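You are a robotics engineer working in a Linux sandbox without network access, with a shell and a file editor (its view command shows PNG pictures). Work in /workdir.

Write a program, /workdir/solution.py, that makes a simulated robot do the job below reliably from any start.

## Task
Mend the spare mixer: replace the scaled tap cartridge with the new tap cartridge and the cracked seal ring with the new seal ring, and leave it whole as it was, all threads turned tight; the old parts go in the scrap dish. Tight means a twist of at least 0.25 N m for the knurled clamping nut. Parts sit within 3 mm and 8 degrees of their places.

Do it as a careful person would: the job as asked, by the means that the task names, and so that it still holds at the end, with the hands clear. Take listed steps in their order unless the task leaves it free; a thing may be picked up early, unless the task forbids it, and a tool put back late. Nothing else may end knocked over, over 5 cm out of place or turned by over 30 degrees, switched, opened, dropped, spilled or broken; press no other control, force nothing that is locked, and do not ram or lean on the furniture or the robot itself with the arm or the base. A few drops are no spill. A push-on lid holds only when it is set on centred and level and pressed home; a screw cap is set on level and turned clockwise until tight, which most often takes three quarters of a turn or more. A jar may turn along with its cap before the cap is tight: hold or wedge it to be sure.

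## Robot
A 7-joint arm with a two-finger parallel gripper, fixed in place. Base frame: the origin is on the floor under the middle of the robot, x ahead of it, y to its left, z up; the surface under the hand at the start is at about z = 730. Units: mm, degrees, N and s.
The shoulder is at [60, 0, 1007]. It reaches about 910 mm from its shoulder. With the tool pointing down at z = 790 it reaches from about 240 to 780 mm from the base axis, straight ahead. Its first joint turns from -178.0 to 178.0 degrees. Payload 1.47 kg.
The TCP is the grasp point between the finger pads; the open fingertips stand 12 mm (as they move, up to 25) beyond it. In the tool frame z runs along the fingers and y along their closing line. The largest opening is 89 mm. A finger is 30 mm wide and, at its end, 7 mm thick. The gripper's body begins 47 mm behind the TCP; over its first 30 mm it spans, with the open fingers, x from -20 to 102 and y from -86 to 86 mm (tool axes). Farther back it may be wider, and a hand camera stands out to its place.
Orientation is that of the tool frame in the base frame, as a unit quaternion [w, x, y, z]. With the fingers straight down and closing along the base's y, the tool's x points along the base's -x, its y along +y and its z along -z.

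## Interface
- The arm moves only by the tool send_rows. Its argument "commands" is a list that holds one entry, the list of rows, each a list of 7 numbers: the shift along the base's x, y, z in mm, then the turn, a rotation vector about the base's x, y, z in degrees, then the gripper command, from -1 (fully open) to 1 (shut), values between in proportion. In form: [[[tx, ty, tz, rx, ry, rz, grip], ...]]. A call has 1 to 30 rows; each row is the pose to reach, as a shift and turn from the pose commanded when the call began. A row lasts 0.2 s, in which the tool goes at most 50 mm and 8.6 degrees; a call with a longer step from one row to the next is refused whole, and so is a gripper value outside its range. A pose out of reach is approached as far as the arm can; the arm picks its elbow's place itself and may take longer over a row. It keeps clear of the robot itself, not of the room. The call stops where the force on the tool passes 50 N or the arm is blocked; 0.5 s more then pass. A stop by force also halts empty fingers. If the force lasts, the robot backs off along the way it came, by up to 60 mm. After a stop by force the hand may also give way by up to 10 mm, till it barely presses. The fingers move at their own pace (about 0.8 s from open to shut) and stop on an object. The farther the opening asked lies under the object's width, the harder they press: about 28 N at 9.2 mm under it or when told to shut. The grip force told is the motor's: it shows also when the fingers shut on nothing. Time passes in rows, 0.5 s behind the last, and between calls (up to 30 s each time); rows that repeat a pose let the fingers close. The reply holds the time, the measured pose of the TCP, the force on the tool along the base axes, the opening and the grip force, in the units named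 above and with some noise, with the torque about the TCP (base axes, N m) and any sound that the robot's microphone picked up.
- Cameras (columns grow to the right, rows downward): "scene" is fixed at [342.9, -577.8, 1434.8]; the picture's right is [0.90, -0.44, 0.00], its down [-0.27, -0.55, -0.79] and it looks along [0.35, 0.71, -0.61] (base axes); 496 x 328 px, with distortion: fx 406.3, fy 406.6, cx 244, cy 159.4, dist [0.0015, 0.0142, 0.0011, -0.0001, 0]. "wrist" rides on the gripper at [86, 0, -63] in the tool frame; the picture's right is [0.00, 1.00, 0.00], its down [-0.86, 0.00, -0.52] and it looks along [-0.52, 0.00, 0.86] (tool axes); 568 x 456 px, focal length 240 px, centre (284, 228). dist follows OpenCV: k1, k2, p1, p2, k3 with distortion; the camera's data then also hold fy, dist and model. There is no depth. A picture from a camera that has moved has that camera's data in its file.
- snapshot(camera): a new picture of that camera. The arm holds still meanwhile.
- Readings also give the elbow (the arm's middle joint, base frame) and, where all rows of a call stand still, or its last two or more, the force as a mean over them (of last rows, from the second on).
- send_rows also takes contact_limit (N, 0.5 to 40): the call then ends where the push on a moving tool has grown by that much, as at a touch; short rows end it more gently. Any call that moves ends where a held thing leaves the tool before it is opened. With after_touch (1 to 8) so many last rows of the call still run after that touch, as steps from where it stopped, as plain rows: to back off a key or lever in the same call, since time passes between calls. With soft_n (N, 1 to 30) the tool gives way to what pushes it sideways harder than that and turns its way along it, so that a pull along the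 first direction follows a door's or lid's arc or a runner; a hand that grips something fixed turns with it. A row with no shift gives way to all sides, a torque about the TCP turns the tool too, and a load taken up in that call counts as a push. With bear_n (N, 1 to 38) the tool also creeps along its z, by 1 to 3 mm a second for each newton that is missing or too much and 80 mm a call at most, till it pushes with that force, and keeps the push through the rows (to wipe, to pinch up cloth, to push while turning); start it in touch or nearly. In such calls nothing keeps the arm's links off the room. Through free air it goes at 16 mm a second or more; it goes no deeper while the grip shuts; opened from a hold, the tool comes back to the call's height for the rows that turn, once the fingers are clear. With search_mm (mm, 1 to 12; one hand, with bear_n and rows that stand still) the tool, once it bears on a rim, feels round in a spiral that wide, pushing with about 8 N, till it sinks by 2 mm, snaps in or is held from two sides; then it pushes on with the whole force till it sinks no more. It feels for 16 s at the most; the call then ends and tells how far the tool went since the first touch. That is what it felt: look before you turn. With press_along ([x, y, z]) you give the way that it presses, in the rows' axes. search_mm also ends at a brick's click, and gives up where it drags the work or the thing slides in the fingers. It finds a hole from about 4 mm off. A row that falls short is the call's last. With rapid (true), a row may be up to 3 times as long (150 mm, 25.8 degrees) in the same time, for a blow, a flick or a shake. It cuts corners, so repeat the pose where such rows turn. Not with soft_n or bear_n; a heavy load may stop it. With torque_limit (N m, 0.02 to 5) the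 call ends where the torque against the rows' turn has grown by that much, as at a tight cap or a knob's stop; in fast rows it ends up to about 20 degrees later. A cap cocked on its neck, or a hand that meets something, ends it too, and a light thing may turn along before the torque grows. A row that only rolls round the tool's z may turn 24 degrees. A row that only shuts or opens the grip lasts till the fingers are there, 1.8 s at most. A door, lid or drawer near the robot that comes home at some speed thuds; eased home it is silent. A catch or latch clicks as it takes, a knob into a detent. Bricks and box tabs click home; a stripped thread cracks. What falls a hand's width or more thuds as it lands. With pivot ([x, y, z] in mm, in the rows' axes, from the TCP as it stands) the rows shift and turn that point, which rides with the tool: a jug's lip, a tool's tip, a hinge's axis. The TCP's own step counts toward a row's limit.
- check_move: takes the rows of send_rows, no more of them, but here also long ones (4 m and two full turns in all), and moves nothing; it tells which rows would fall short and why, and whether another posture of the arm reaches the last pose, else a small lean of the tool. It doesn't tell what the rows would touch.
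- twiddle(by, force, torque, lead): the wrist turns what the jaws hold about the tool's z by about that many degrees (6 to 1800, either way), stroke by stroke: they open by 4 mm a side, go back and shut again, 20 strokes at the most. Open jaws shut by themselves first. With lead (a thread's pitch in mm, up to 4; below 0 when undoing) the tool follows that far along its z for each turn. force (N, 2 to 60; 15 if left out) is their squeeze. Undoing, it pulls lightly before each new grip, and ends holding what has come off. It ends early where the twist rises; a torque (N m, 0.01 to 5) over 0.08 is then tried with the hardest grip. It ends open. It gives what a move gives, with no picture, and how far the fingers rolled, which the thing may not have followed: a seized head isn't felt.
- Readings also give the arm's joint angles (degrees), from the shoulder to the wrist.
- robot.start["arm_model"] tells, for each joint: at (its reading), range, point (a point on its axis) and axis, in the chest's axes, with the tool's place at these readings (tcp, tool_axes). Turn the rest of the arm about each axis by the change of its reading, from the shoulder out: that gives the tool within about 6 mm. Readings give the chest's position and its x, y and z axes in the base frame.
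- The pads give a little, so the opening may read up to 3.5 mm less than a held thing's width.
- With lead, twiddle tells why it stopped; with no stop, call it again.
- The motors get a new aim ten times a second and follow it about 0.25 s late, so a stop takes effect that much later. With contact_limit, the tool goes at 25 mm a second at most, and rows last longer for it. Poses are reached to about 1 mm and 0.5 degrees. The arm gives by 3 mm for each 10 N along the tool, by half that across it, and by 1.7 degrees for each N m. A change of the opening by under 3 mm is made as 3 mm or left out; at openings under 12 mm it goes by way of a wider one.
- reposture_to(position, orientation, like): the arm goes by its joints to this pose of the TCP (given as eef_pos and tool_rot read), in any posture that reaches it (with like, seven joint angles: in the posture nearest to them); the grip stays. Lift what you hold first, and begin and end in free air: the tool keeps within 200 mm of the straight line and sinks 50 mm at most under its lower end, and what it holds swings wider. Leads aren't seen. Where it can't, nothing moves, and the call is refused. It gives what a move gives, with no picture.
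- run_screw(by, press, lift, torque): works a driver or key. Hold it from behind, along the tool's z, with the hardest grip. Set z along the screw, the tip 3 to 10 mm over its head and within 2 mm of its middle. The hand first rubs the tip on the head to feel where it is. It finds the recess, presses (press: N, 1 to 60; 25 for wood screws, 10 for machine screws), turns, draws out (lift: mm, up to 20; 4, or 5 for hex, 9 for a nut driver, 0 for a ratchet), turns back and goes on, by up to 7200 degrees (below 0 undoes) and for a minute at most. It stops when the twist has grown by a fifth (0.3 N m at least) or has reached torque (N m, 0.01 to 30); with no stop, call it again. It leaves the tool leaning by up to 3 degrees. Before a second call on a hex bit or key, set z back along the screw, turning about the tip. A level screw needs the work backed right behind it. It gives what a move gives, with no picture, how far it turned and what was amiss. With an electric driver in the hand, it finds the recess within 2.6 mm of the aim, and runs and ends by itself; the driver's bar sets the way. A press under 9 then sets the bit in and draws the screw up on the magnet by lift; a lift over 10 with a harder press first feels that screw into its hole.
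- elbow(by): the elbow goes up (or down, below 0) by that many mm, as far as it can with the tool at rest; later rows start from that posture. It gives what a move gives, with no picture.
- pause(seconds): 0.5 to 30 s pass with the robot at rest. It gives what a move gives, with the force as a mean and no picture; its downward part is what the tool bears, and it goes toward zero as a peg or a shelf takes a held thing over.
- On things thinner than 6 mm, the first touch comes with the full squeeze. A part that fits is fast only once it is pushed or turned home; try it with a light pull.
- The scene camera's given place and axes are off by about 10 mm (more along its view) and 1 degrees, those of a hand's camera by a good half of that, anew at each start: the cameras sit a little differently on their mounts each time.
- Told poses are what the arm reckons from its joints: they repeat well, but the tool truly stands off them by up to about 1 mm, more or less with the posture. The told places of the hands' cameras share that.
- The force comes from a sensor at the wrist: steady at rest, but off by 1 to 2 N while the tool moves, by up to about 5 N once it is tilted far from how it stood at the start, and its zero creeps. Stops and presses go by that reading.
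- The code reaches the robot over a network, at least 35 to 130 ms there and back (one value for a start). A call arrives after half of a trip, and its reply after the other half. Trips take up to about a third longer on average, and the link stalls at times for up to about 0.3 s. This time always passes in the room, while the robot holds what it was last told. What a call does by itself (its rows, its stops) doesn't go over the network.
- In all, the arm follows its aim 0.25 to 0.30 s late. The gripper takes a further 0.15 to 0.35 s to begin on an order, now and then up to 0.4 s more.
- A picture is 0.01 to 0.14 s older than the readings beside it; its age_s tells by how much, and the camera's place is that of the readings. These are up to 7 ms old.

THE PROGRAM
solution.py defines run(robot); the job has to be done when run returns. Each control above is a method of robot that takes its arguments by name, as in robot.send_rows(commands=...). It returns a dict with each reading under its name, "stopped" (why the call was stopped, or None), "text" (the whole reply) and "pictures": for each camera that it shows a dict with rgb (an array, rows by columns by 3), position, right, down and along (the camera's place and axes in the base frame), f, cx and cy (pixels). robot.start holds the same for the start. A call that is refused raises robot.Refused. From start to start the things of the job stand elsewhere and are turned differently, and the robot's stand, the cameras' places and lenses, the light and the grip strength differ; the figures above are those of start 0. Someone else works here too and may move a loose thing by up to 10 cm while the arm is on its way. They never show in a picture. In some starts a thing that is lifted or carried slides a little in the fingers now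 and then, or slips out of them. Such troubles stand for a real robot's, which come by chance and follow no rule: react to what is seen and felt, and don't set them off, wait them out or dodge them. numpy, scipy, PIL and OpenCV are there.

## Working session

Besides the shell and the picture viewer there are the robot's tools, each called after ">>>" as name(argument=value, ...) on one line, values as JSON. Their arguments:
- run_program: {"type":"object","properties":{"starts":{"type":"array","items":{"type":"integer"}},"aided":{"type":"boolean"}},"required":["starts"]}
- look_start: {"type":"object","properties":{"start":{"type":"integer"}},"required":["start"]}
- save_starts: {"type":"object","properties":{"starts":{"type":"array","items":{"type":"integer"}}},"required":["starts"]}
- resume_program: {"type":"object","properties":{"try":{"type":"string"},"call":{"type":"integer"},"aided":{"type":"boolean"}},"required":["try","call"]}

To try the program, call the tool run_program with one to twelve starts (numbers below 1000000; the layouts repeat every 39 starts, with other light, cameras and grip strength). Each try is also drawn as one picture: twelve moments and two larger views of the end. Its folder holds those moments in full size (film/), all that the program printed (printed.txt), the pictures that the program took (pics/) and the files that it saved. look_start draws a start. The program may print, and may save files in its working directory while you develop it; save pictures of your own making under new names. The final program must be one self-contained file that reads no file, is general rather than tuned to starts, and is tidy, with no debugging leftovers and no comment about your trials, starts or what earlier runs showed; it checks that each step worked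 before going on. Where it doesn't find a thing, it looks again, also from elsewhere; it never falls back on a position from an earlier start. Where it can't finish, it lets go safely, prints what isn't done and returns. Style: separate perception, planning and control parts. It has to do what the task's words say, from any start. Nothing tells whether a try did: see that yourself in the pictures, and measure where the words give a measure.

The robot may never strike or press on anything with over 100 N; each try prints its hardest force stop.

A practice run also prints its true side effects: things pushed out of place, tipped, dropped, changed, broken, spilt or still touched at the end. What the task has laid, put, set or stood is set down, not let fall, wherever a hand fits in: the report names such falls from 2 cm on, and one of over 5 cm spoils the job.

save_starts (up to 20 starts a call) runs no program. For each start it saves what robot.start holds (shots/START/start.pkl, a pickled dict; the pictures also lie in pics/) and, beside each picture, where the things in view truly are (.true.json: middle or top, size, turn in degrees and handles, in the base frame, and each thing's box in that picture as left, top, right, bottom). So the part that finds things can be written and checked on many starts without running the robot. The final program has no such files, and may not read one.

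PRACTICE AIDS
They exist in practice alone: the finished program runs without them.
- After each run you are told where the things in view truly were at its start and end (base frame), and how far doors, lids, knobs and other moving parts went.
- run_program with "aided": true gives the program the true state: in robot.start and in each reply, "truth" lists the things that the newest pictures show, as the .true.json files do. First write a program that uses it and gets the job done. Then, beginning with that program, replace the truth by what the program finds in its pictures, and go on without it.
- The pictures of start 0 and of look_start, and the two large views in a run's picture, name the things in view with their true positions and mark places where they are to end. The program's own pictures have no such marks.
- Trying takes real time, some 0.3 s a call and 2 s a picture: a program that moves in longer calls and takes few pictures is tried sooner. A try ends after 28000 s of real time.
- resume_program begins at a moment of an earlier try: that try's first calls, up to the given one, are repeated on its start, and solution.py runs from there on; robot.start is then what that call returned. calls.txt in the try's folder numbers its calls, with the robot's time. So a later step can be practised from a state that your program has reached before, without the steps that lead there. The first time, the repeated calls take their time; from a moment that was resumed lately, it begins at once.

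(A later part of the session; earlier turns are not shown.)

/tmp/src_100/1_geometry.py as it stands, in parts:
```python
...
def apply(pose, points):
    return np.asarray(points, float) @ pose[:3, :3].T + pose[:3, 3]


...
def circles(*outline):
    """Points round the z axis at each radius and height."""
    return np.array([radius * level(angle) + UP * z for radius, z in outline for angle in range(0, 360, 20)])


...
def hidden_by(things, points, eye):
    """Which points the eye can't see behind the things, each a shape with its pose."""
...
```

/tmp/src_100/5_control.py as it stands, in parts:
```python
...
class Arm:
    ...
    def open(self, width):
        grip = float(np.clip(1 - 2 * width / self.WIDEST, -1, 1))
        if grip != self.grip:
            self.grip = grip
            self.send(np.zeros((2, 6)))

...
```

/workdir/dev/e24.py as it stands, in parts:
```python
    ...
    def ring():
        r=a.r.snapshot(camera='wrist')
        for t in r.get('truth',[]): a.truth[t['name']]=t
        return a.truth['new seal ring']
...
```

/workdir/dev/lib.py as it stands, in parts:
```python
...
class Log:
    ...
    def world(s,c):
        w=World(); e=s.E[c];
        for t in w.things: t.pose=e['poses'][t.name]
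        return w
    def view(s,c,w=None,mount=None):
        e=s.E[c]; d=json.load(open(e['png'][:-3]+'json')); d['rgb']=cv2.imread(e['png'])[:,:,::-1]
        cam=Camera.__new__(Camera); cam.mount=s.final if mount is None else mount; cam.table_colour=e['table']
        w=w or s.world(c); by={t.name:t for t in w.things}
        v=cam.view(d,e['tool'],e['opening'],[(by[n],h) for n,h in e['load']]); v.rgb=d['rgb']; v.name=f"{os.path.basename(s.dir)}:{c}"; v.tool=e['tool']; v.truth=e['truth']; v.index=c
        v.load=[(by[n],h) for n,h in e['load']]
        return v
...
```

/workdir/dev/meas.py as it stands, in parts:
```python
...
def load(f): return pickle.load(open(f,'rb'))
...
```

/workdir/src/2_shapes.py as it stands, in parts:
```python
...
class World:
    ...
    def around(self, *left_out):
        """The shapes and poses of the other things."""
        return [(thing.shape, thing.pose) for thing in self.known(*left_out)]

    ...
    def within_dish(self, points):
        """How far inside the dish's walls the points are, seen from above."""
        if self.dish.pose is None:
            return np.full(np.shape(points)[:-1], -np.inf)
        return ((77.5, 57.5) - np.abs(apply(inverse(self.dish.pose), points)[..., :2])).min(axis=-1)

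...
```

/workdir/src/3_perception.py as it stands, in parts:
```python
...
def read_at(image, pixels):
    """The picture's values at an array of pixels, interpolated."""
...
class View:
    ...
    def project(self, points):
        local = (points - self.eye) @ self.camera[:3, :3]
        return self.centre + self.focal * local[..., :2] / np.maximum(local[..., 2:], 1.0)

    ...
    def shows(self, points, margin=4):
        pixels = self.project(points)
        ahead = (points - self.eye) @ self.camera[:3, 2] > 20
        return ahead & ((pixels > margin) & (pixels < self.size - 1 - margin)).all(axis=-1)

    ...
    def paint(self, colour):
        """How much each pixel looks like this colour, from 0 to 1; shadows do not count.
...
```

>>> run_program(starts=[1,8,11,13,17,21,24,27,30,33,35,38], aided=true)

```text
start 1: the program ran to its end; ended at 943 s after 377 calls; force stops 0; side effects: none; picture: runs/102_start1/film.png
truly, at the start (base frame, mm): new tap cartridge middle [714.0, 239.0, 764.0], turned -175.0 degrees; new seal ring middle [506.0, 96.0, 734.0], turned 70.0 degrees; dome cover middle [615.0, 8.0, 854.0], turned -90.0 degrees; tap handle middle [615.0, -31.0, 889.0], turned -90.0 degrees; scrap dish top [632.0, -182.0, 734.0], turned -67.0 degrees
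truly, at the end (base frame, mm): dome cover middle [615.0, 8.0, 854.0], turned -99.0 degrees; tap handle middle [615.0, -31.0, 889.0], turned -90.0 degrees; scaled tap cartridge middle [636.0, -191.0, 768.0], turned -131.0 degrees; cracked seal ring middle [637.0, -192.0, 738.0], turned -142.0 degrees; scrap dish top [632.0, -182.0, 734.0], turned -67.0 degrees; scrap dish middle [632.0, -182.0, 744.0], turned -67.0 degrees; tap leaflet middle [862.0, -129.0, 863.0], turned -88.0 degrees
Setback while trying to take the handle off: the part slipped out of the fingers.
Setback while trying to put the old parts in the scrap dish: the part slipped out of the fingers.
Setback while trying to press the dome cover on: the part slipped out of the fingers.
The mixer is mended.

start 8: the program ran to its end; ended at 832 s after 334 calls; force stops 0; side effects: none; picture: runs/102_start8/film.png
truly, at the start (base frame, mm): new tap cartridge middle [746.0, 312.0, 764.0], turned -19.0 degrees; new seal ring middle [412.0, 171.0, 734.0], turned 35.0 degrees; dome cover middle [615.0, 108.0, 854.0], turned -90.0 degrees; tap handle middle [615.0, 69.0, 889.0], turned -90.0 degrees; scrap dish top [549.0, -189.0, 734.0], turned -65.0 degrees
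truly, at the end (base frame, mm): dome cover middle [615.0, 108.0, 854.0], turned -89.0 degrees; tap handle middle [615.0, 69.0, 889.0], turned -91.0 degrees; scaled tap cartridge middle [541.0, -173.0, 768.0], turned -95.0 degrees; cracked seal ring middle [542.0, -174.0, 738.0], turned -93.0 degrees; scrap dish top [549.0, -189.0, 734.0], turned -65.0 degrees; tap leaflet middle [820.0, 4.0, 863.0], turned -101.0 degrees; scrap dish middle [549.0, -189.0, 744.0], turned -65.0 degrees
Setback while trying to screw the clamping nut tight: the part slipped out of the fingers.
Setback while trying to press the handle on: the part slipped out of the fingers.
The mixer is mended.

start 11: the program ran to its end; ended at 746 s after 297 calls; force stops 0; side effects: none; picture: runs/102_start11/film.png
truly, at the start (base frame, mm): new tap cartridge middle [647.0, 206.0, 764.0], turned 153.0 degrees; new seal ring middle [559.0, 196.0, 734.0], turned -133.0 degrees; dome cover middle [615.0, 58.0, 854.0], turned -90.0 degrees; tap handle middle [615.0, 19.0, 889.0], turned -90.0 degrees; scrap dish top [500.0, -234.0, 734.0], turned -122.0 degrees; scrap dish middle [500.0, -234.0, 744.0], turned -122.0 degrees
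truly, at the end (base frame, mm): dome cover middle [615.0, 58.0, 854.0], turned -90.0 degrees; tap handle middle [615.0, 19.0, 889.0], turned -90.0 degrees; scaled tap cartridge middle [508.0, -221.0, 768.0], turned -92.0 degrees; cracked seal ring middle [508.0, -220.0, 738.0], turned -92.0 degrees; scrap dish top [500.0, -234.0, 734.0], turned -122.0 degrees; tap leaflet middle [834.0, -103.0, 863.0], turned -84.0 degrees; scrap dish middle [500.0, -234.0, 744.0], turned -122.0 degrees
Setback while trying to take the dome cover off: the part slipped out of the fingers.
Setback while trying to fit the new ring: the part slipped out of the fingers.
The mixer is mended.

start 13: the program ran to its end; ended at 1083 s after 427 calls; force stops 0; side effects: none; picture: runs/102_start13/film.png
truly, at the start (base frame, mm): new tap cartridge middle [523.0, 268.0, 764.0], turned 6.0 degrees; new seal ring middle [521.0, 97.0, 734.0], turned 177.0 degrees; dome cover middle [615.0, 58.0, 854.0], turned -90.0 degrees; tap handle middle [615.0, 19.0, 889.0], turned -90.0 degrees; scrap dish top [609.0, -200.0, 734.0], turned -122.0 degrees
truly, at the end (base frame, mm): dome cover middle [615.0, 58.0, 854.0], turned -88.0 degrees; tap handle middle [614.0, 19.0, 889.0], turned -91.0 degrees; scaled tap cartridge middle [655.0, -174.0, 768.0], turned 116.0 degrees; cracked seal ring middle [600.0, -213.0, 738.0], turned 143.0 degrees; scrap dish top [609.0, -200.0, 734.0], turned -122.0 degrees; tap leaflet middle [841.0, -66.0, 863.0], turned -98.0 degrees; scrap dish middle [609.0, -200.0, 744.0], turned -122.0 degrees
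Setback while trying to take the dome cover off: the part slipped out of the fingers.
Setback while trying to undo the clamping nut: the part slipped out of the fingers.
Setback while trying to take the scaled cartridge and the cracked ring out: the part slipped out of the fingers.
Setback while trying to fit the new cartridge: the part slipped out of the fingers.
Setback while trying to press the handle on: the part slipped out of the fingers.
The mixer is mended.

start 17: the program ran to its end; ended at 754 s after 302 calls; force stops 0; side effects: none; picture: runs/102_start17/film.png
truly, at the start (base frame, mm): new tap cartridge middle [602.0, 104.0, 764.0], turned 37.0 degrees; new seal ring middle [413.0, -3.0, 734.0], turned 76.0 degrees; dome cover middle [615.0, -42.0, 854.0], turned -90.0 degrees; tap handle middle [615.0, -81.0, 889.0], turned -90.0 degrees; scrap dish top [481.0, -257.0, 734.0], turned -110.0 degrees
truly, at the end (base frame, mm): dome cover middle [615.0, -42.0, 854.0], turned -89.0 degrees; tap handle middle [615.0, -81.0, 889.0], turned -89.0 degrees; scaled tap cartridge middle [481.0, -255.0, 768.0], turned -140.0 degrees; cracked seal ring middle [481.0, -255.0, 738.0], turned -135.0 degrees; scrap dish top [481.0, -257.0, 734.0], turned -110.0 degrees; tap leaflet middle [803.0, -26.0, 863.0], turned -96.0 degrees; scrap dish middle [481.0, -257.0, 744.0], turned -110.0 degrees
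Setback while trying to undo the clamping nut: the part slipped out of the fingers.
Setback while trying to screw the clamping nut tight: the part slipped out of the fingers.
The mixer is mended.

start 21: the program ran to its end; ended at 2638 s after 943 calls; force stops 0; side effects: old cartridge was dropped, not set down; picture: runs/102_start21/film.png
truly, at the start (base frame, mm): new tap cartridge middle [678.0, 256.0, 764.0], turned -91.0 degrees; new seal ring middle [588.0, 128.0, 734.0], turned -146.0 degrees; dome cover middle [665.0, 108.0, 854.0], turned -90.0 degrees; tap handle middle [665.0, 69.0, 889.0], turned -90.0 degrees; scrap dish top [566.0, -169.0, 734.0], turned -119.0 degrees
truly, at the end (base frame, mm): dome cover middle [665.0, 108.0, 854.0], turned -89.0 degrees; tap handle middle [665.0, 69.0, 889.0], turned -90.0 degrees; scaled tap cartridge middle [555.0, -109.0, 755.0], turned -161.0 degrees; cracked seal ring middle [557.0, -110.0, 758.0], turned -92.0 degrees; scrap dish top [559.0, -153.0, 734.0], turned -116.0 degrees; tap leaflet middle [874.0, 12.0, 863.0], turned -97.0 degrees; scrap dish middle [559.0, -153.0, 744.0], turned -116.0 degrees
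Setback while trying to take the scaled cartridge and the cracked ring out: the part slipped out of the fingers.
Setback while trying to put the old parts in the scrap dish: the fingers did not get hold of the scaled cartridge.
Setback while trying to fit the new cartridge: the part slipped out of the fingers.
Setback while trying to screw the clamping nut tight: the part slipped out of the fingers.
Setback while trying to screw the clamping nut tight: the part slipped out of the fingers.
Setback while trying to screw the clamping nut tight: the part slipped out of the fingers.
Setback while trying to screw the clamping nut tight: the clamping nut does not go on the mixer.
Setback while trying to screw the clamping nut tight: the part slipped out of the fingers.
Setback while trying to see that the old parts are in the scrap dish: the fingers did not get hold of the scaled cartridge.
Setback while trying to see that the old parts are in the scrap dish: the fingers did not get hold of the scaled cartridge.
Setback while trying to see that the old parts are in the scrap dish: the fingers did not get hold of the scaled cartridge.
Setback while trying to see that the old parts are in the scrap dish: the fingers did not get hold of the scaled cartridge.
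Not done: see that the old parts are in the scrap dish (the fingers did not get hold of the scaled cartridge)

start 24: the program ran to its end; ended at 772 s after 298 calls; force stops 0; side effects: none; picture: runs/102_start24/film.png
truly, at the start (base frame, mm): new tap cartridge middle [459.0, 102.0, 764.0], turned 127.0 degrees; new seal ring middle [555.0, 231.0, 734.0], turned 136.0 degrees; dome cover middle [615.0, 8.0, 854.0], turned -90.0 degrees; tap handle middle [615.0, -31.0, 889.0], turned -90.0 degrees; scrap dish top [616.0, -257.0, 734.0], turned -78.0 degrees
truly, at the end (base frame, mm): dome cover middle [615.0, 8.0, 854.0], turned -85.0 degrees; tap handle middle [615.0, -31.0, 889.0], turned -91.0 degrees; scaled tap cartridge middle [621.0, -270.0, 768.0], turned 162.0 degrees; cracked seal ring middle [620.0, -270.0, 738.0], turned 159.0 degrees; scrap dish top [616.0, -257.0, 734.0], turned -78.0 degrees; tap leaflet middle [804.0, 76.0, 863.0], turned -100.0 degrees; scrap dish middle [616.0, -257.0, 744.0], turned -78.0 degrees
Setback while trying to take the dome cover off: the part slipped out of the fingers.
Setback while trying to take the dome cover off: the part slipped out of the fingers.
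The mixer is mended.

start 27: the program ran to its end; ended at 843 s after 344 calls; force stops 0; side effects: none; picture: runs/102_start27/film.png
truly, at the start (base frame, mm): new tap cartridge middle [686.0, -3.0, 764.0], turned -124.0 degrees; new seal ring middle [481.0, 152.0, 734.0], turned -21.0 degrees; dome cover middle [615.0, 57.0, 854.0], turned -90.0 degrees; tap handle middle [615.0, 18.0, 889.0], turned -90.0 degrees; scrap dish top [503.0, -219.0, 734.0], turned -94.0 degrees
truly, at the end (base frame, mm): dome cover middle [615.0, 57.0, 854.0], turned -93.0 degrees; tap handle middle [615.0, 18.0, 889.0], turned -90.0 degrees; scaled tap cartridge middle [525.0, -263.0, 768.0], turned -122.0 degrees; cracked seal ring middle [504.0, -203.0, 738.0], turned -113.0 degrees; scrap dish top [503.0, -219.0, 734.0], turned -94.0 degrees; tap leaflet middle [851.0, 103.0, 863.0], turned -92.0 degrees; scrap dish middle [503.0, -219.0, 744.0], turned -94.0 degrees
Setback while trying to take the dome cover off: the part slipped out of the fingers.
Setback while trying to take the dome cover off: the part slipped out of the fingers.
Setback while trying to take the scaled cartridge and the cracked ring out: the part slipped out of the fingers.
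Setback while trying to put the old parts in the scrap dish: the part slipped out of the fingers.
The mixer is mended.

start 30: the program ran to its end; ended at 933 s after 377 calls; force stops 0; side effects: none; picture: runs/102_start30/film.png
truly, at the start (base frame, mm): new tap cartridge middle [427.0, 128.0, 764.0], turned 115.0 degrees; new seal ring middle [706.0, -88.0, 734.0], turned -137.0 degrees; dome cover middle [615.0, -92.0, 854.0], turned -90.0 degrees; tap handle middle [615.0, -131.0, 889.0], turned -90.0 degrees; scrap dish top [618.0, -270.0, 734.0], turned -113.0 degrees
truly, at the end (base frame, mm): dome cover middle [615.0, -92.0, 854.0], turned -91.0 degrees; tap handle middle [615.0, -131.0, 889.0], turned -91.0 degrees; scaled tap cartridge middle [657.0, -238.0, 768.0], turned -117.0 degrees; cracked seal ring middle [609.0, -299.0, 738.0], turned 141.0 degrees; scrap dish top [618.0, -269.0, 734.0], turned -113.0 degrees; tap leaflet middle [869.0, -116.0, 863.0], turned -91.0 degrees; scrap dish middle [618.0, -269.0, 744.0], turned -113.0 degrees
Setback while trying to undo the clamping nut: the part slipped out of the fingers.
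Setback while trying to put the old parts in the scrap dish: the part slipped out of the fingers.
Setback while trying to put the old parts in the scrap dish: the part slipped out of the fingers.
The mixer is mended.

start 33: the program ran to its end; ended at 740 s after 294 calls; force stops 0; side effects: none; picture: runs/102_start33/film.png
truly, at the start (base frame, mm): new tap cartridge middle [720.0, 298.0, 764.0], turned 69.0 degrees; new seal ring middle [676.0, 203.0, 734.0], turned -155.0 degrees; dome cover middle [665.0, 57.0, 854.0], turned -90.0 degrees; tap handle middle [665.0, 18.0, 889.0], turned -90.0 degrees; scrap dish top [595.0, -178.0, 734.0], turned -98.0 degrees; scrap dish middle [595.0, -178.0, 744.0], turned -98.0 degrees
truly, at the end (base frame, mm): dome cover middle [665.0, 58.0, 854.0], turned -88.0 degrees; tap handle middle [665.0, 19.0, 889.0], turned -90.0 degrees; scaled tap cartridge middle [592.0, -190.0, 768.0], turned -159.0 degrees; cracked seal ring middle [592.0, -190.0, 738.0], turned -158.0 degrees; scrap dish top [595.0, -178.0, 734.0], turned -98.0 degrees; tap leaflet middle [839.0, -83.0, 863.0], turned -92.0 degrees; scrap dish middle [595.0, -178.0, 744.0], turned -98.0 degrees
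Setback while trying to fit the new cartridge: the part slipped out of the fingers.
The mixer is mended.

start 35: the program ran to its end; ended at 798 s after 331 calls; force stops 0; side effects: none; picture: runs/102_start35/film.png
truly, at the start (base frame, mm): new tap cartridge middle [613.0, 142.0, 764.0], turned -52.0 degrees; new seal ring middle [724.0, 33.0, 734.0], turned -30.0 degrees; dome cover middle [665.0, -43.0, 854.0], turned -90.0 degrees; tap handle middle [665.0, -82.0, 889.0], turned -90.0 degrees; scrap dish top [551.0, -245.0, 734.0], turned -85.0 degrees
truly, at the end (base frame, mm): dome cover middle [665.0, -43.0, 854.0], turned -102.0 degrees; tap handle middle [665.0, -82.0, 889.0], turned -90.0 degrees; scaled tap cartridge middle [552.0, -227.0, 768.0], turned -176.0 degrees; cracked seal ring middle [552.0, -226.0, 738.0], turned -176.0 degrees; scrap dish top [551.0, -245.0, 734.0], turned -85.0 degrees; tap leaflet middle [907.0, -130.0, 863.0], turned -88.0 degrees; scrap dish middle [551.0, -245.0, 744.0], turned -85.0 degrees
Setback while trying to take the dome cover off: the part slipped out of the fingers.
Setback while trying to undo the clamping nut: the part slipped out of the fingers.
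Setback while trying to fit the new ring: the new ring does not go on the mixer.
Setback while trying to fit the new ring: the new ring does not go on the mixer.
The mixer is mended.

start 38: the program ran to its end; ended at 713 s after 276 calls; force stops 0; side effects: none; picture: runs/102_start38/film.png
truly, at the start (base frame, mm): new tap cartridge middle [619.0, 362.0, 764.0], turned 44.0 degrees; new seal ring middle [779.0, 199.0, 734.0], turned 107.0 degrees; dome cover middle [665.0, 108.0, 854.0], turned -90.0 degrees; tap handle middle [665.0, 69.0, 889.0], turned -90.0 degrees; scrap dish top [561.0, -76.0, 734.0], turned -96.0 degrees
truly, at the end (base frame, mm): dome cover middle [665.0, 108.0, 854.0], turned -89.0 degrees; tap handle middle [665.0, 69.0, 889.0], turned -90.0 degrees; scaled tap cartridge middle [561.0, -89.0, 768.0], turned 173.0 degrees; cracked seal ring middle [561.0, -90.0, 738.0], turned 172.0 degrees; scrap dish top [561.0, -76.0, 734.0], turned -96.0 degrees; tap leaflet middle [924.0, 78.0, 863.0], turned -90.0 degrees; scrap dish middle [561.0, -76.0, 744.0], turned -96.0 degrees
Setback while trying to undo the clamping nut: the part slipped out of the fingers.
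The mixer is mended.
```

```bash
cd /workdir; grep -v "\* elbow" runs/102_start21/trace.txt | awk '$1>=96 && $1<=260' | cut -c1-165 | head -75
```

```text
  97    held w 8.9 [664.2 108.2 898.8] lean 0 j7 12/9
  98     * send_rows {'contact_limit': 8} [664.6 108.4 899.6] F [ 0.   0.1 -0.7] w 8.9 j 5 7 12 stopped in row 4: touch
 100   put
 103     INDUCED DROP ['scaled cartridge', 'cracked ring'] [592.8 -93.5 931.2] w 0.0
 103     TROUBLE Lost the part slipped out of the fingers at [592.8 -93.5 931.2] w 0.0
 103  let_go
 106  take_out_old_parts
 108    locate scaled cartridge [108] 0.20/0.21 [682.1 -84.8 764. ] yaw -116 tilt 0 | err [ 97.1   5.2 -28. ] truth yaw -116 tilt 0 BADEST 2.8s
 114     propped scaled cartridge 0.15 [687.7 -66.9 765.1] yaw 27 tilt 12 | err [102.7  23.1 -26.9] truth yaw -116 tilt 0 bad 3.4s
 114     locate scrap dish [110, 112, 114] 0.17/0.17/0.08/0.46 [ 567.8 -170.4  743.8] yaw 61 tilt 0 | err [ 1.8 -1.4  0. ] truth yaw -119 tilt 0 0.4s
 114     confirmed False  none
 116    locate scaled cartridge [116] 0.29/0.22 [ 571.5 -112.1  764. ] yaw -115 tilt 0 | err [-13.5 -22.1 -28. ] truth yaw -116 tilt 0 BADEST 2.9s
 122     propped scaled cartridge 0.35 [ 562.8 -124.4  755. ] yaw -25 tilt 83 | err [0.8 0.6 0. ] truth yaw -161 tilt 84 3.5s
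 122     confirmed True 0.11/0.26/0.10 [ 562.8 -124.4  755. ] yaw -25 tilt 83 | err [0.8 0.6 0. ] truth yaw -161 tilt 84
 124    locate cracked ring [124] 0.23/0.31 [ 631.1 -180.7  757.6] yaw -29 tilt 90 | err [ 66.1 -54.7  -0.4] truth yaw -87 tilt 90 BADEST 1.3s
 130     propped cracked ring 0.27 [ 631.1 -174.3  754.1] yaw 66 tilt 90 | err [ 66.1 -48.3  -3.9] truth yaw -87 tilt 90 bad 2.2s
 130     confirmed True 0.20/0.22/0.36 [ 621.7 -184.1  757.6] yaw 151 tilt 90 | err [ 56.7 -58.1  -0.4] truth yaw -87 tilt 90 BADEST
 130   take_off scaled cartridge
 130  scrap_old_parts
 130   scrap scaled cartridge
 130    take scaled cartridge
 130     transfer w 34.7 lean 28 roll 78 0.9s
 134      locate scaled cartridge [134] 0.40 [ 562.6 -125.4  755. ] yaw -22 tilt 83 | err [ 0.6 -0.4  0. ] truth yaw -161 tilt 84 0.3s
 134     grasp scaled cartridge
 139      TROUBLE Trouble the fingers did not get hold of the scaled cartridge at [ 576.7 -141.   811.6] w 54.0
 139  scrap_old_parts
 141    locate scaled cartridge [141] 0.35/0.14/0.28 [ 561.7 -124.   755. ] yaw -22 tilt 83 | err [0.7 0.  0. ] truth yaw -162 tilt 84 2.9s
 147     propped scaled cartridge 0.44 [ 562.5 -123.5  753.7] yaw -19 tilt 83 | err [ 1.5  0.5 -1.3] truth yaw -162 tilt 84 3.5s
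 147     confirmed True 0.07/0.23/0.36 [ 562.5 -123.5  753.7] yaw -19 tilt 83 | err [ 1.5  0.5 -1.3] truth yaw -162 tilt 84
 147   scrap cracked ring
 147    take cracked ring
 147     transfer None 0.0s
 147    take cracked ring
 147     transfer None 0.0s
 147  scrap_old_parts
 147  insert new cartridge
 147   find_rib new cartridge
 149     locate new cartridge [149] 0.50 [678.6 255.9 764. ] yaw 1 tilt 0 | err [ 0.6 -0.1 -0. ] truth yaw -91 tilt 0 0.2s
 149    locate new cartridge [149] 0.50 [678.6 255.9 764. ] yaw 1 tilt 0 | err [ 0.6 -0.1 -0. ] truth yaw -91 tilt 0 0.2s
 149    rib 0.00 at -90 1
 151     locate new cartridge [151] 0.50 [677.6 256.4 764. ] yaw -89 tilt 0 | err [-0.4  0.4 -0. ] truth yaw -91 tilt 0 0.2s
 151    locate new cartridge [149, 151] 0.51 [677.5 256.7 764. ] yaw -90 tilt 0 | err [-0.5  0.7 -0. ] truth yaw -91 tilt 0 0.4s
 151    rib 0.00 at -90 2
 154     locate new cartridge [154] 0.53 [677.3 256.7 764. ] yaw -94 tilt 0 | err [-0.7  0.7 -0. ] truth yaw -91 tilt 0 0.2s
 154    locate new cartridge [149, 151, 154] 0.53 [677.4 256.7 764. ] yaw -91 tilt 0 | err [-0.6  0.7 -0. ] truth yaw -91 tilt 0 0.6s
 154    rib 0.00 at -91 3
 156     locate new cartridge [156] 0.53 [677.7 257.4 764. ] yaw -90 tilt 0 | err [-0.3  1.4 -0. ] truth yaw -91 tilt 0 0.3s
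 156    locate new cartridge [149, 151, 154, 156] 0.53 [677.4 257.1 764. ] yaw -90 tilt 0 | err [-0.6  1.1 -0. ] truth yaw -91 tilt 0 0.9s
 156    rib 0.00 at -89 4
 156    rib [677.4 257.1 764. ] yaw -89 tilt 0 | err [-0.6  1.1 -0. ] truth yaw -91 tilt 0
 156   take new cartridge
 156    transfer w 34.7 lean 0 roll 7 0.1s
 158     locate new cartridge [158] 0.48 [677.5 257.4 764. ] yaw -88 tilt 0 | err [-0.5  1.4 -0. ] truth yaw -91 tilt 0 0.2s
 158    grasp new cartridge
 160     held w 34.8 [679.1 256.7 783.7] lean 0 j7 15/7
 161   set_on
 164     INDUCED DROP ['new cartridge'] [679.  256.7 914.4] w 0.0
 164     TROUBLE Lost the part slipped out of the fingers at [679.  256.7 914.4] w 0.0
 164  let_go
 167  insert new cartridge
 169    locate new cartridge [169] 0.51/0.16 [697.9 263.6 764. ] yaw -82 tilt 0 | err [-0.1  0.6 -0. ] truth yaw -81 tilt 0 1.1s
 175     confirmed True 0.52/0.13/0.53 [698.  263.8 764. ] yaw -79 tilt 0 | err [ 0.   0.8 -0. ] truth yaw -81 tilt 0
 175   find_rib new cartridge
 178     locate new cartridge [178] 0.48 [698.2 263.1 764. ] yaw -80 tilt 0 | err [ 0.2  0.1 -0. ] truth yaw -81 tilt 0 0.3s
 178    locate new cartridge [178] 0.48 [698.2 263.1 764. ] yaw -80 tilt 0 | err [ 0.2  0.1 -0. ] truth yaw -81 tilt 0 0.2s
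 178    rib 0.00 at -81 1
 180     locate new cartridge [180] 0.48 [698.1 263.4 764. ] yaw -81 tilt 0 | err [ 0.1  0.4 -0. ] truth yaw -81 tilt 0 0.2s
 180    locate new cartridge [178, 180] 0.50 [698.1 263.3 764. ] yaw -81 tilt 0 | err [ 0.1  0.3 -0. ] truth yaw -81 tilt 0 0.4s
 180    rib 0.00 at 11 2
 183     locate new cartridge [183] 0.41 [698.8 263.3 764. ] yaw -24 tilt 0 | err [ 0.8  0.3 -0. ] truth yaw -81 tilt 0 0.3s
 183    locate new cartridge [178, 180, 183] 0.52 [698.1 263.4 764. ] yaw -80 tilt 0 | err [ 0.1  0.4 -0. ] truth yaw -81 tilt 0 0.6s
 183    rib 0.00 at -80 3
 185     locate new cartridge [185] 0.53 [697.9 264.4 764. ] yaw -85 tilt 0 | err [-0.1  1.4 -0. ] truth yaw -81 tilt 0 0.2s
 185    locate new cartridge [178, 180, 183, 185] 0.51 [698.  263.8 764. ] yaw -80 tilt 0 | err [-0.   0.8 -0. ] truth yaw -81 tilt 0 0.8s
 185    rib 0.00 at -79 4
```

View /workdir/runs/102_start21/film.png

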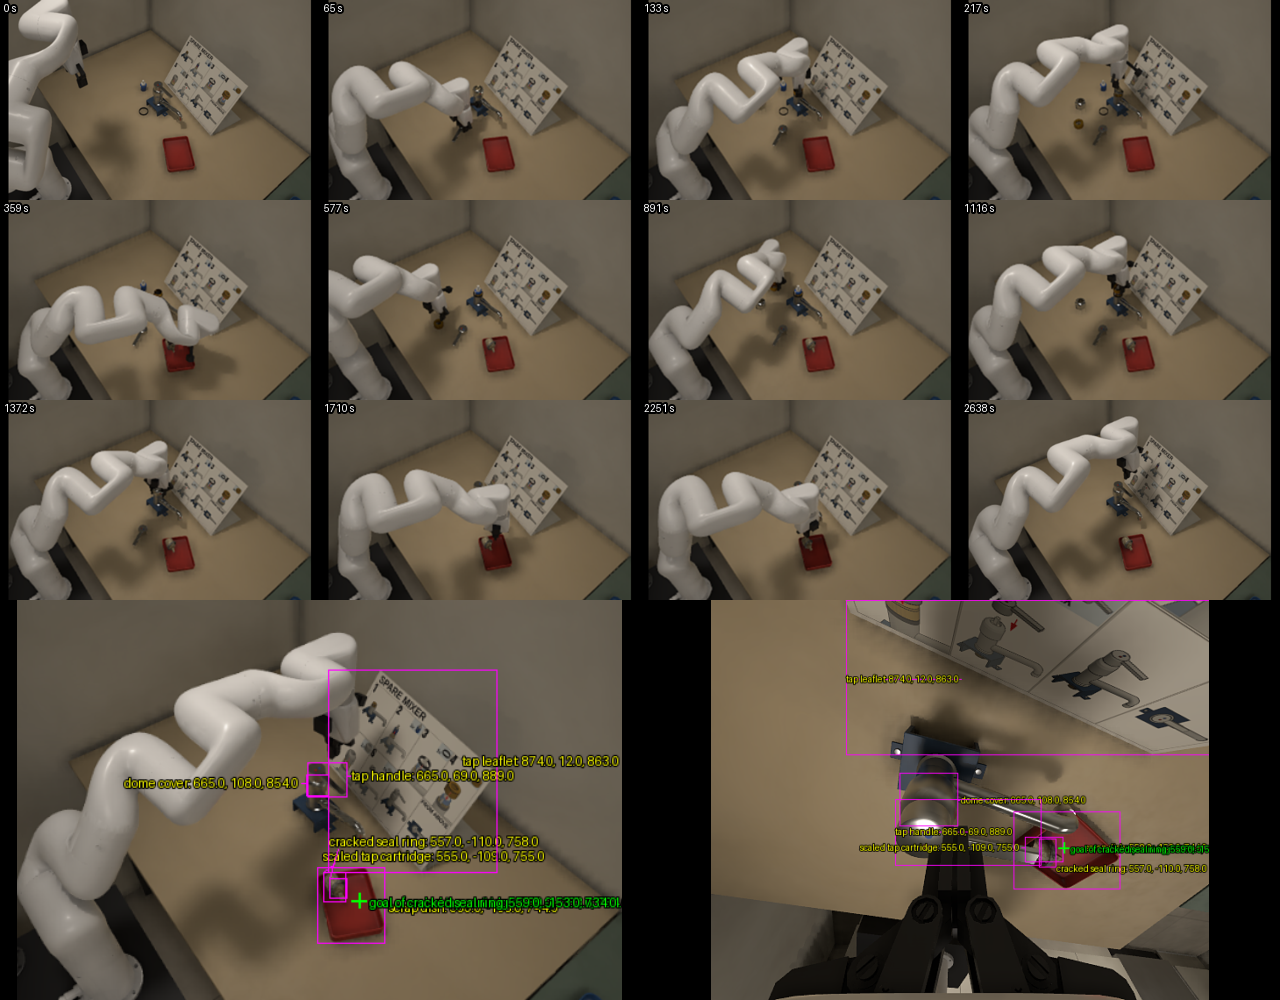

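```bash
cd /workdir; python3 dev/show.py 3 1 102_start21:126,128,130,134,143,145; sed -n 150,169p src/2_shapes.py; sed -n 189,228p src/4_planning.py; sed -n 275,291p src/4_planning.py; grep -n "^def ring_height" -A12 src/4_planning.py; grep -n "^def hindrances" -A16 src/4_planning.py; grep -h "confirmed\|propped" runs/094_start198/trace.txt | cut -c1-150
```

```text
Perch = namedtuple("Perch", "tilt aside height odds")
HANGING = Perch(33, 4, 31.5, 1.0)
HOOKED = (HANGING, Perch(24, 3, 30, 0.9), Perch(17, 6, 38, 0.9), Perch(2, 8, 42, 0.9))
ON_NECK = (Perch(14, 2, 25, 0.9), Perch(0, 0, 30, 0.8))
ON_FLOOR = (Perch(0, 1.5, 4, 1.0),)


def perched(cartridge, direction, perch=HANGING):
    """The pose of a ring that hangs down from a cartridge in this direction."""
    return (upright(*cartridge[:3, 3], direction) @ shift(perch.aside, 0, perch.height)
            @ turn(0, perch.tilt, 0) @ shift(0, 0, -4))


def ring_height(ring, cartridge):
    """How far up a standing cartridge the top of a ring's bore is; None if the ring is not round it."""
    if ring.pose is None or cartridge.pose is None or tilt_of(cartridge.pose) > 20:
        return None
    middle = apply(inverse(cartridge.pose), ring.middle)
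    return middle[2] + 20.4 * np.sin(np.radians(tilt_of(ring.pose))) if np.hypot(*middle[:2]) < 15 else None

    return min(options)[2]


def hand_on(grip, spin, pitch=0.0):
    """The tool's pose in the frame of a part that it holds."""
    pinch, inset = (grip.tips, 0.0) if pitch == 0 else (grip.pinch, min(grip.pinch - 2.5, 9.0))
    return (grip.frame @ turn(0, 0, spin) @ shift(0, grip.aside, pinch) @ turn(0, pitch, 0) @ DOWN
            @ shift(0, 0, inset - fingertip(grip.width)))


def holding_of(part, grip, tool):
    """The tool's pose in the frame of a part.

    The frame of a round part that is tumbled or taken by its wall is first turned to the hand.
    """
    holding = inverse(part.pose) @ tool
    if grip.aside or part.round and tilt_of(part.pose) > 30:
        return turn(0, 0, 90 - heading(holding[:3, 1])) @ holding
    return holding


def hold_of(part, grip, tool):
    """The part's pose in the hand once the fingers have drawn it to their middle."""
    hold = inverse(holding_of(part, grip, tool))
    return shift(0, -grip.aside - apply(hold @ grip.frame, (0, 0, grip.pinch))[1], 0) @ hold


def kept_off_floor(tool, grip, floor):
    """The pose moved so that a leaning finger's lower corner stays off the floor: aside first, and then up."""
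    fingers = lattice((-15, 15), (-grip.width / 2 - 7, grip.width / 2 + 7), (fingertip(grip.width),))
    lacking = max(0.0, floor + grip.floor - lowest(tool, fingers))
    aside = min(lacking / max(abs(tool[2, 0]), 0.1), lean_of(tool) / 3, 13.0)
    tool = tool @ shift(np.sign(tool[2, 0]) * aside, 0, 0)
    return shift(0, 0, max(0.0, floor + grip.floor - lowest(tool, fingers))) @ tool


def clears_floor(tool, hand, floor):
    """Whether the hand stays off the floor, with room to spare behind the fingers."""
    return (apply(tool, hand)[:, 2] - 8 * (hand[:, 2] < -30)).min() > floor - 1

def transfer(part, goals, world):
    """The best way to take the part and bring it to one of the goals, which come with their costs.

    Gives the grip and the tool pose that takes it, or None.
    """
    best, fitting = (np.inf, None), any(pose[2, 3] > TABLE + 80 for _, pose in goals)
    for rank, grip in enumerate(part.grips):
        options = [(cost + 15 * rank, tool, holding_of(part, grip, tool))
                   for cost, tool in grasps(part, grip, grip.fitting if fitting else grip.moving, world)]
        options = [option for option in options if goals and is_handy(goals[0][1] @ option[2], grip)]
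        for cost, tool, holding in options[:60]:
            if cost < best[0]:
                extra, goal = best_goal(part, grip, holding, goals, world, best[0] - cost)
                if goal is not None:
                    best = cost + extra - 1, (grip, tool)
    return best[1]

395:def hindrances(part, world):
396-    """The other loose parts, each of which alone keeps the hand from this one."""
397-    if can_take(part, world):
398-        return []
399-    return [other for other in world.loose() if other.grips and other is not part
400-            and gaps(part.points, [other], 100).min() < 100 and can_take(part, world.supposing(other, None)[1])]
401-
402-
403-def shoving(part, world, least):
404-    """The stroke that best brings a part out into the open, at least so long if it can be; None if there is none.
405-
406-    A ring on its edge is best pushed on its face, so that it tips over and does not roll away.
407-    """
408-    things, points, moves = world.known(part), part.points[::2] + 6 * UP * world.in_dish(part), []
409-    rolling = np.cross(UP, part.pose[:3, 2]) * (part.grips[0] is WALL_GRIP)
410-    for direction, length in itertools.product(range(0, 360, 15), (30, 60, 100, 150)):
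411-        rooms = [gaps(points + way * level(direction), things, 50).min() for way in spread_over(0, length, 8)]
  10     confirmed True 0.08/0.45/0.46 [642.4 150.3 753.6] yaw -90 tilt 90 | err [ 0.4  0.3 -0.4] truth yaw 180 tilt 90
```

View /workdir/tmp/m.png

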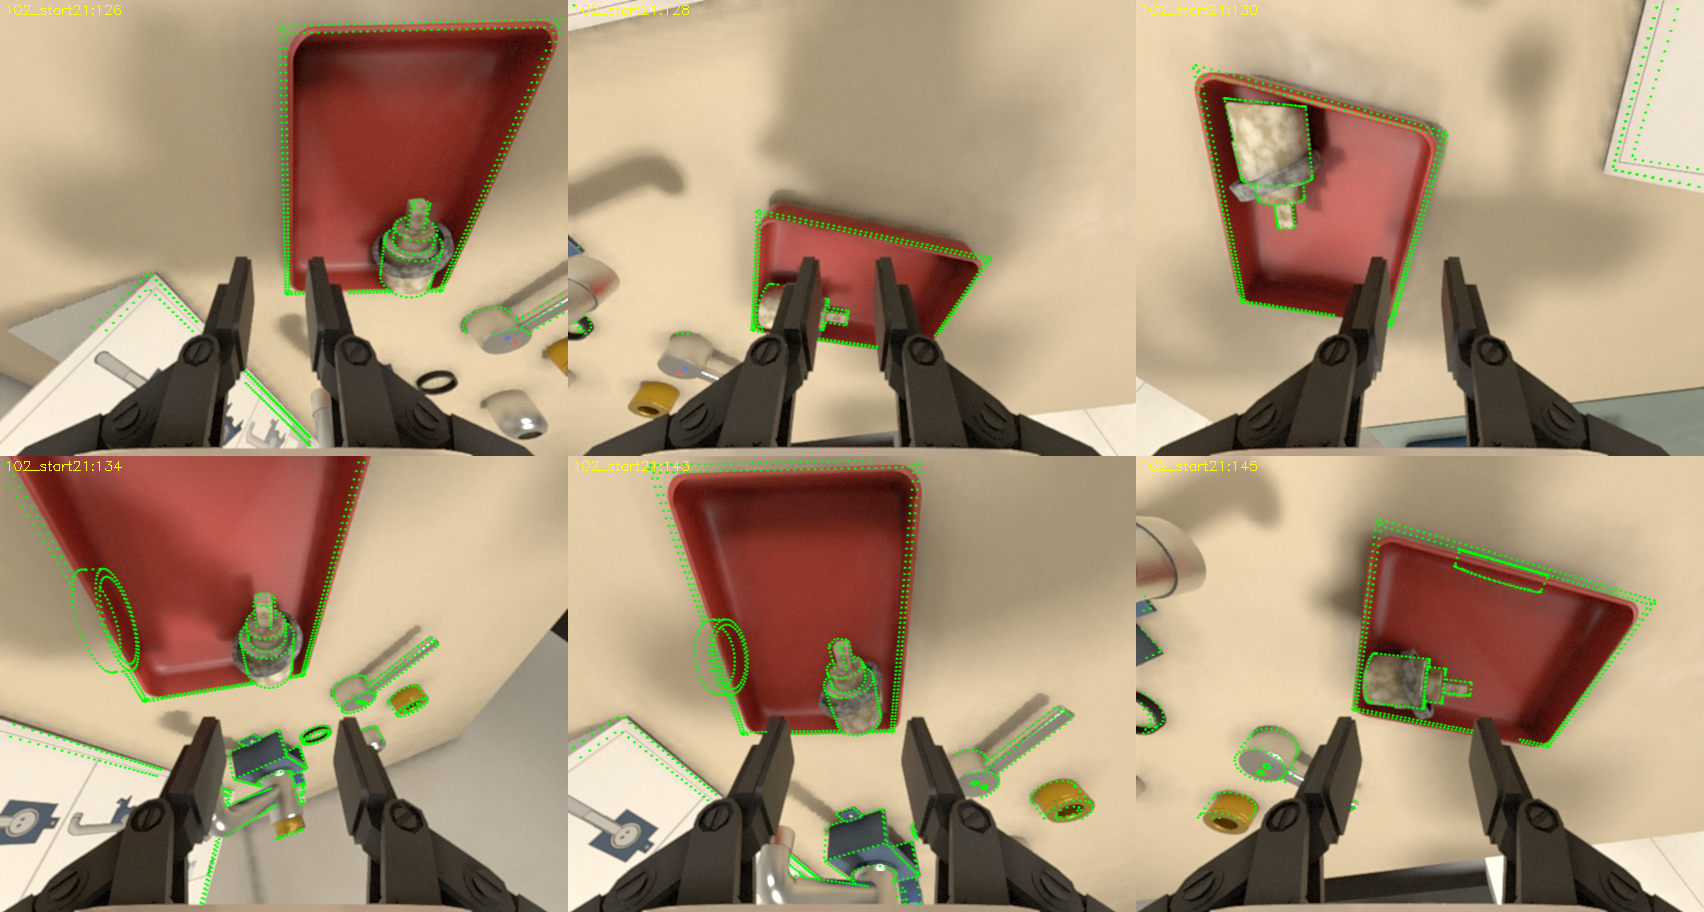

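```bash
cd /workdir; cat dev/lib.py | head -50; cat > tmp/fill.py <<'EOF'
exec(open('/workdir/dev/lib.py').read())
import glob
rubber=circles((22, 0), (23.6, 4), (22, 8))
def shares(ring,pose,v,others):
    p=apply(pose,rubber); p=p[v.shows(p)&~hidden_by([(ring.shape,pose),*v.hand,*others],p,v.eye)]
    if len(p)<12: return None
    px=v.project(p); return read_at(v.paint('plain'),px).mean(), read_at(v.paint('plain')*(1-v.paint('red')),px).mean(), read_at(v.paint('red'),px).mean()
rows={}
for run in sorted(glob.glob('runs/10[12]_start*'))+sorted(glob.glob('runs/09[56]_start*')):
    run=run.split('/')[1]; L=Log(run); raw=pickle.load(open(f'runs/{run}/log.pkl','rb'))
    for e,n in list(zip(raw,raw[1:]))[::2]:
        t=e['truth'].get('cracked seal ring'); pose=n['poses']['cracked ring']
        if pose is None or not t or e['load']: continue
        mid=apply(pose,(0,0,4))
        if np.linalg.norm(mid-(e['tool']@e['mount'])[:3,3])>260 or e['call']<84: continue
        err=np.linalg.norm(mid-np.array(t['centre']))
        if 3<err<30: continue
        w=L.world(e['call']); v=L.view(e['call'],w); s=shares(w.old_ring,pose,v,w.around(w.old_ring))
        if s: rows.setdefault(('true' if err<=3 else 'false', 'dish' if w.within_dish(mid)>-10 else 'mixer' if mid[2]>800 else 'table'),[]).append(s)
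for k,r in rows.items(): print(k,len(r)); print(np.percentile(np.array(r),[0,5,25,50,75,100],axis=0).T.round(2).tolist())
EOF
timeout 550 python3 tmp/fill.py
```

```text
import glob,pickle,os,sys,json,time
import numpy as np,cv2
np.set_printoptions(precision=2,suppress=True,linewidth=200,legacy="1.25")
for _f in sorted(glob.glob('/workdir/src/[0-7]_*.py')): exec(compile(open(_f).read(),_f,'exec'))
class Log:
    def __init__(s,run):
        s.dir=f'/workdir/runs/{run}' if '_start' in run else glob.glob(f'/workdir/runs/{run}*')[0]; L=pickle.load(open(s.dir+'/log.pkl','rb'))
        P=sorted(glob.glob(s.dir+'/pics/*_wrist.png'),key=lambda p:int(os.path.basename(p).split('_')[0]))
        s.E={}; P=P[-len(L):] if os.path.exists(s.dir+'/trace.txt') and len(P)>len(L)+1 else P
        for e,p in zip(L,P): e['png']=p; s.E[e['call']]=e
        s.final=L[-1]['mount']
    def world(s,c):
        w=World(); e=s.E[c];
        for t in w.things: t.pose=e['poses'][t.name]
        return w
    def view(s,c,w=None,mount=None):
        e=s.E[c]; d=json.load(open(e['png'][:-3]+'json')); d['rgb']=cv2.imread(e['png'])[:,:,::-1]
        cam=Camera.__new__(Camera); cam.mount=s.final if mount is None else mount; cam.table_colour=e['table']
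        w=w or s.world(c); by={t.name:t for t in w.things}
        v=cam.view(d,e['tool'],e['opening'],[(by[n],h) for n,h in e['load']]); v.rgb=d['rgb']; v.name=f"{os.path.basename(s.dir)}:{c}"; v.tool=e['tool']; v.truth=e['truth']; v.index=c
        v.load=[(by[n],h) for n,h in e['load']]
        return v
def bright(rgb):
    im=rgb.astype(np.float32); im=im/np.percentile(im,97)
    return np.clip(im**0.7*235,0,255).astype(np.uint8)[:,:,::-1]
def draw(v,items,centre=None,half=80,k=3,others=()):
    if centre is None: x0=y0=0; size=(int(568*k),int(456*k))
    else: x0,y0=np.round(v.project(np.array(centre,float))).astype(int)-half; size=(int(2*half*k),)*2
    im=cv2.warpAffine(bright(v.rgb),np.array([[k,0,-x0*k],[0,k,-y0*k]],float),size,flags=cv2.INTER_CUBIC)
    for i,(sh,po) in enumerate(items):
        P,N=v.outline(sh,po,[it for j,it in enumerate(items) if j!=i]+list(others),4)
        for u in v.project(apply(po,P)):
            cv2.circle(im,tuple(np.round((u-[x0,y0])*k*16).astype(int)),int(8+2*k),(0,255,0),-1,cv2.LINE_AA,4)
    cv2.putText(im,v.name,(4,14),0,0.45,(0,255,255),1)
    return im
def sheet(ims,cols,out='/workdir/tmp/m.png'):
    ims=list(ims); h=max(i.shape[0] for i in ims); w=max(i.shape[1] for i in ims)
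    ims=[cv2.copyMakeBorder(i,0,h-i.shape[0],0,w-i.shape[1],0) for i in ims]
    while len(ims)%cols: ims.append(ims[0]*0)
    cv2.imwrite(out,np.vstack([np.hstack(ims[r:r+cols]) for r in range(0,len(ims),cols)]))
NAMES = {"handle": "tap handle", "dome cover": "dome cover", "clamping nut": "knurled clamping nut", "cracked ring": "cracked seal ring",
         "new ring": "new seal ring", "scaled cartridge": "scaled tap cartridge", "new cartridge": "new tap cartridge", "scrap dish": "scrap dish"}
def true_pose(t,truth):
    r=truth.get(NAMES.get(t.name))
    if not r or r.get('tilt',0)>2: return None
    if t.name=='scrap dish':
        c=r.get('top',r.get('centre')); return upright(c[0],c[1],730,r['yaw'])
    return shift(np.array(r['centre'],float))@turn(0,0,r['yaw'])@shift(-t.centre)
def layout(s):
    l=pickle.load(open('/workdir/dev/layouts.pkl','rb'))[s]; w=World(); w.assembled_at(l['mixer'])
('true', 'table') 19
[[0.75, 0.8, 0.85, 0.86, 0.89, 0.99], [0.75, 0.8, 0.85, 0.86, 0.89, 0.99], [0.0, 0.0, 0.0, 0.0, 0.0, 0.0]]
('true', 'dish') 69
[[0.23, 0.37, 0.47, 0.51, 0.62, 0.91], [0.22, 0.34, 0.44, 0.48, 0.58, 0.87], [0.0, 0.0, 0.01, 0.04, 0.08, 0.28]]
('true', 'mixer') 12
[[0.38, 0.42, 0.56, 0.61, 0.71, 0.93], [0.38, 0.42, 0.56, 0.61, 0.71, 0.93], [0.0, 0.0, 0.0, 0.0, 0.0, 0.0]]
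('false', 'dish') 67
[[0.04, 0.08, 0.1, 0.17, 0.24, 0.64], [0.0, 0.0, 0.0, 0.0, 0.02, 0.05], [0.22, 0.38, 0.43, 0.46, 0.57, 0.87]]
```

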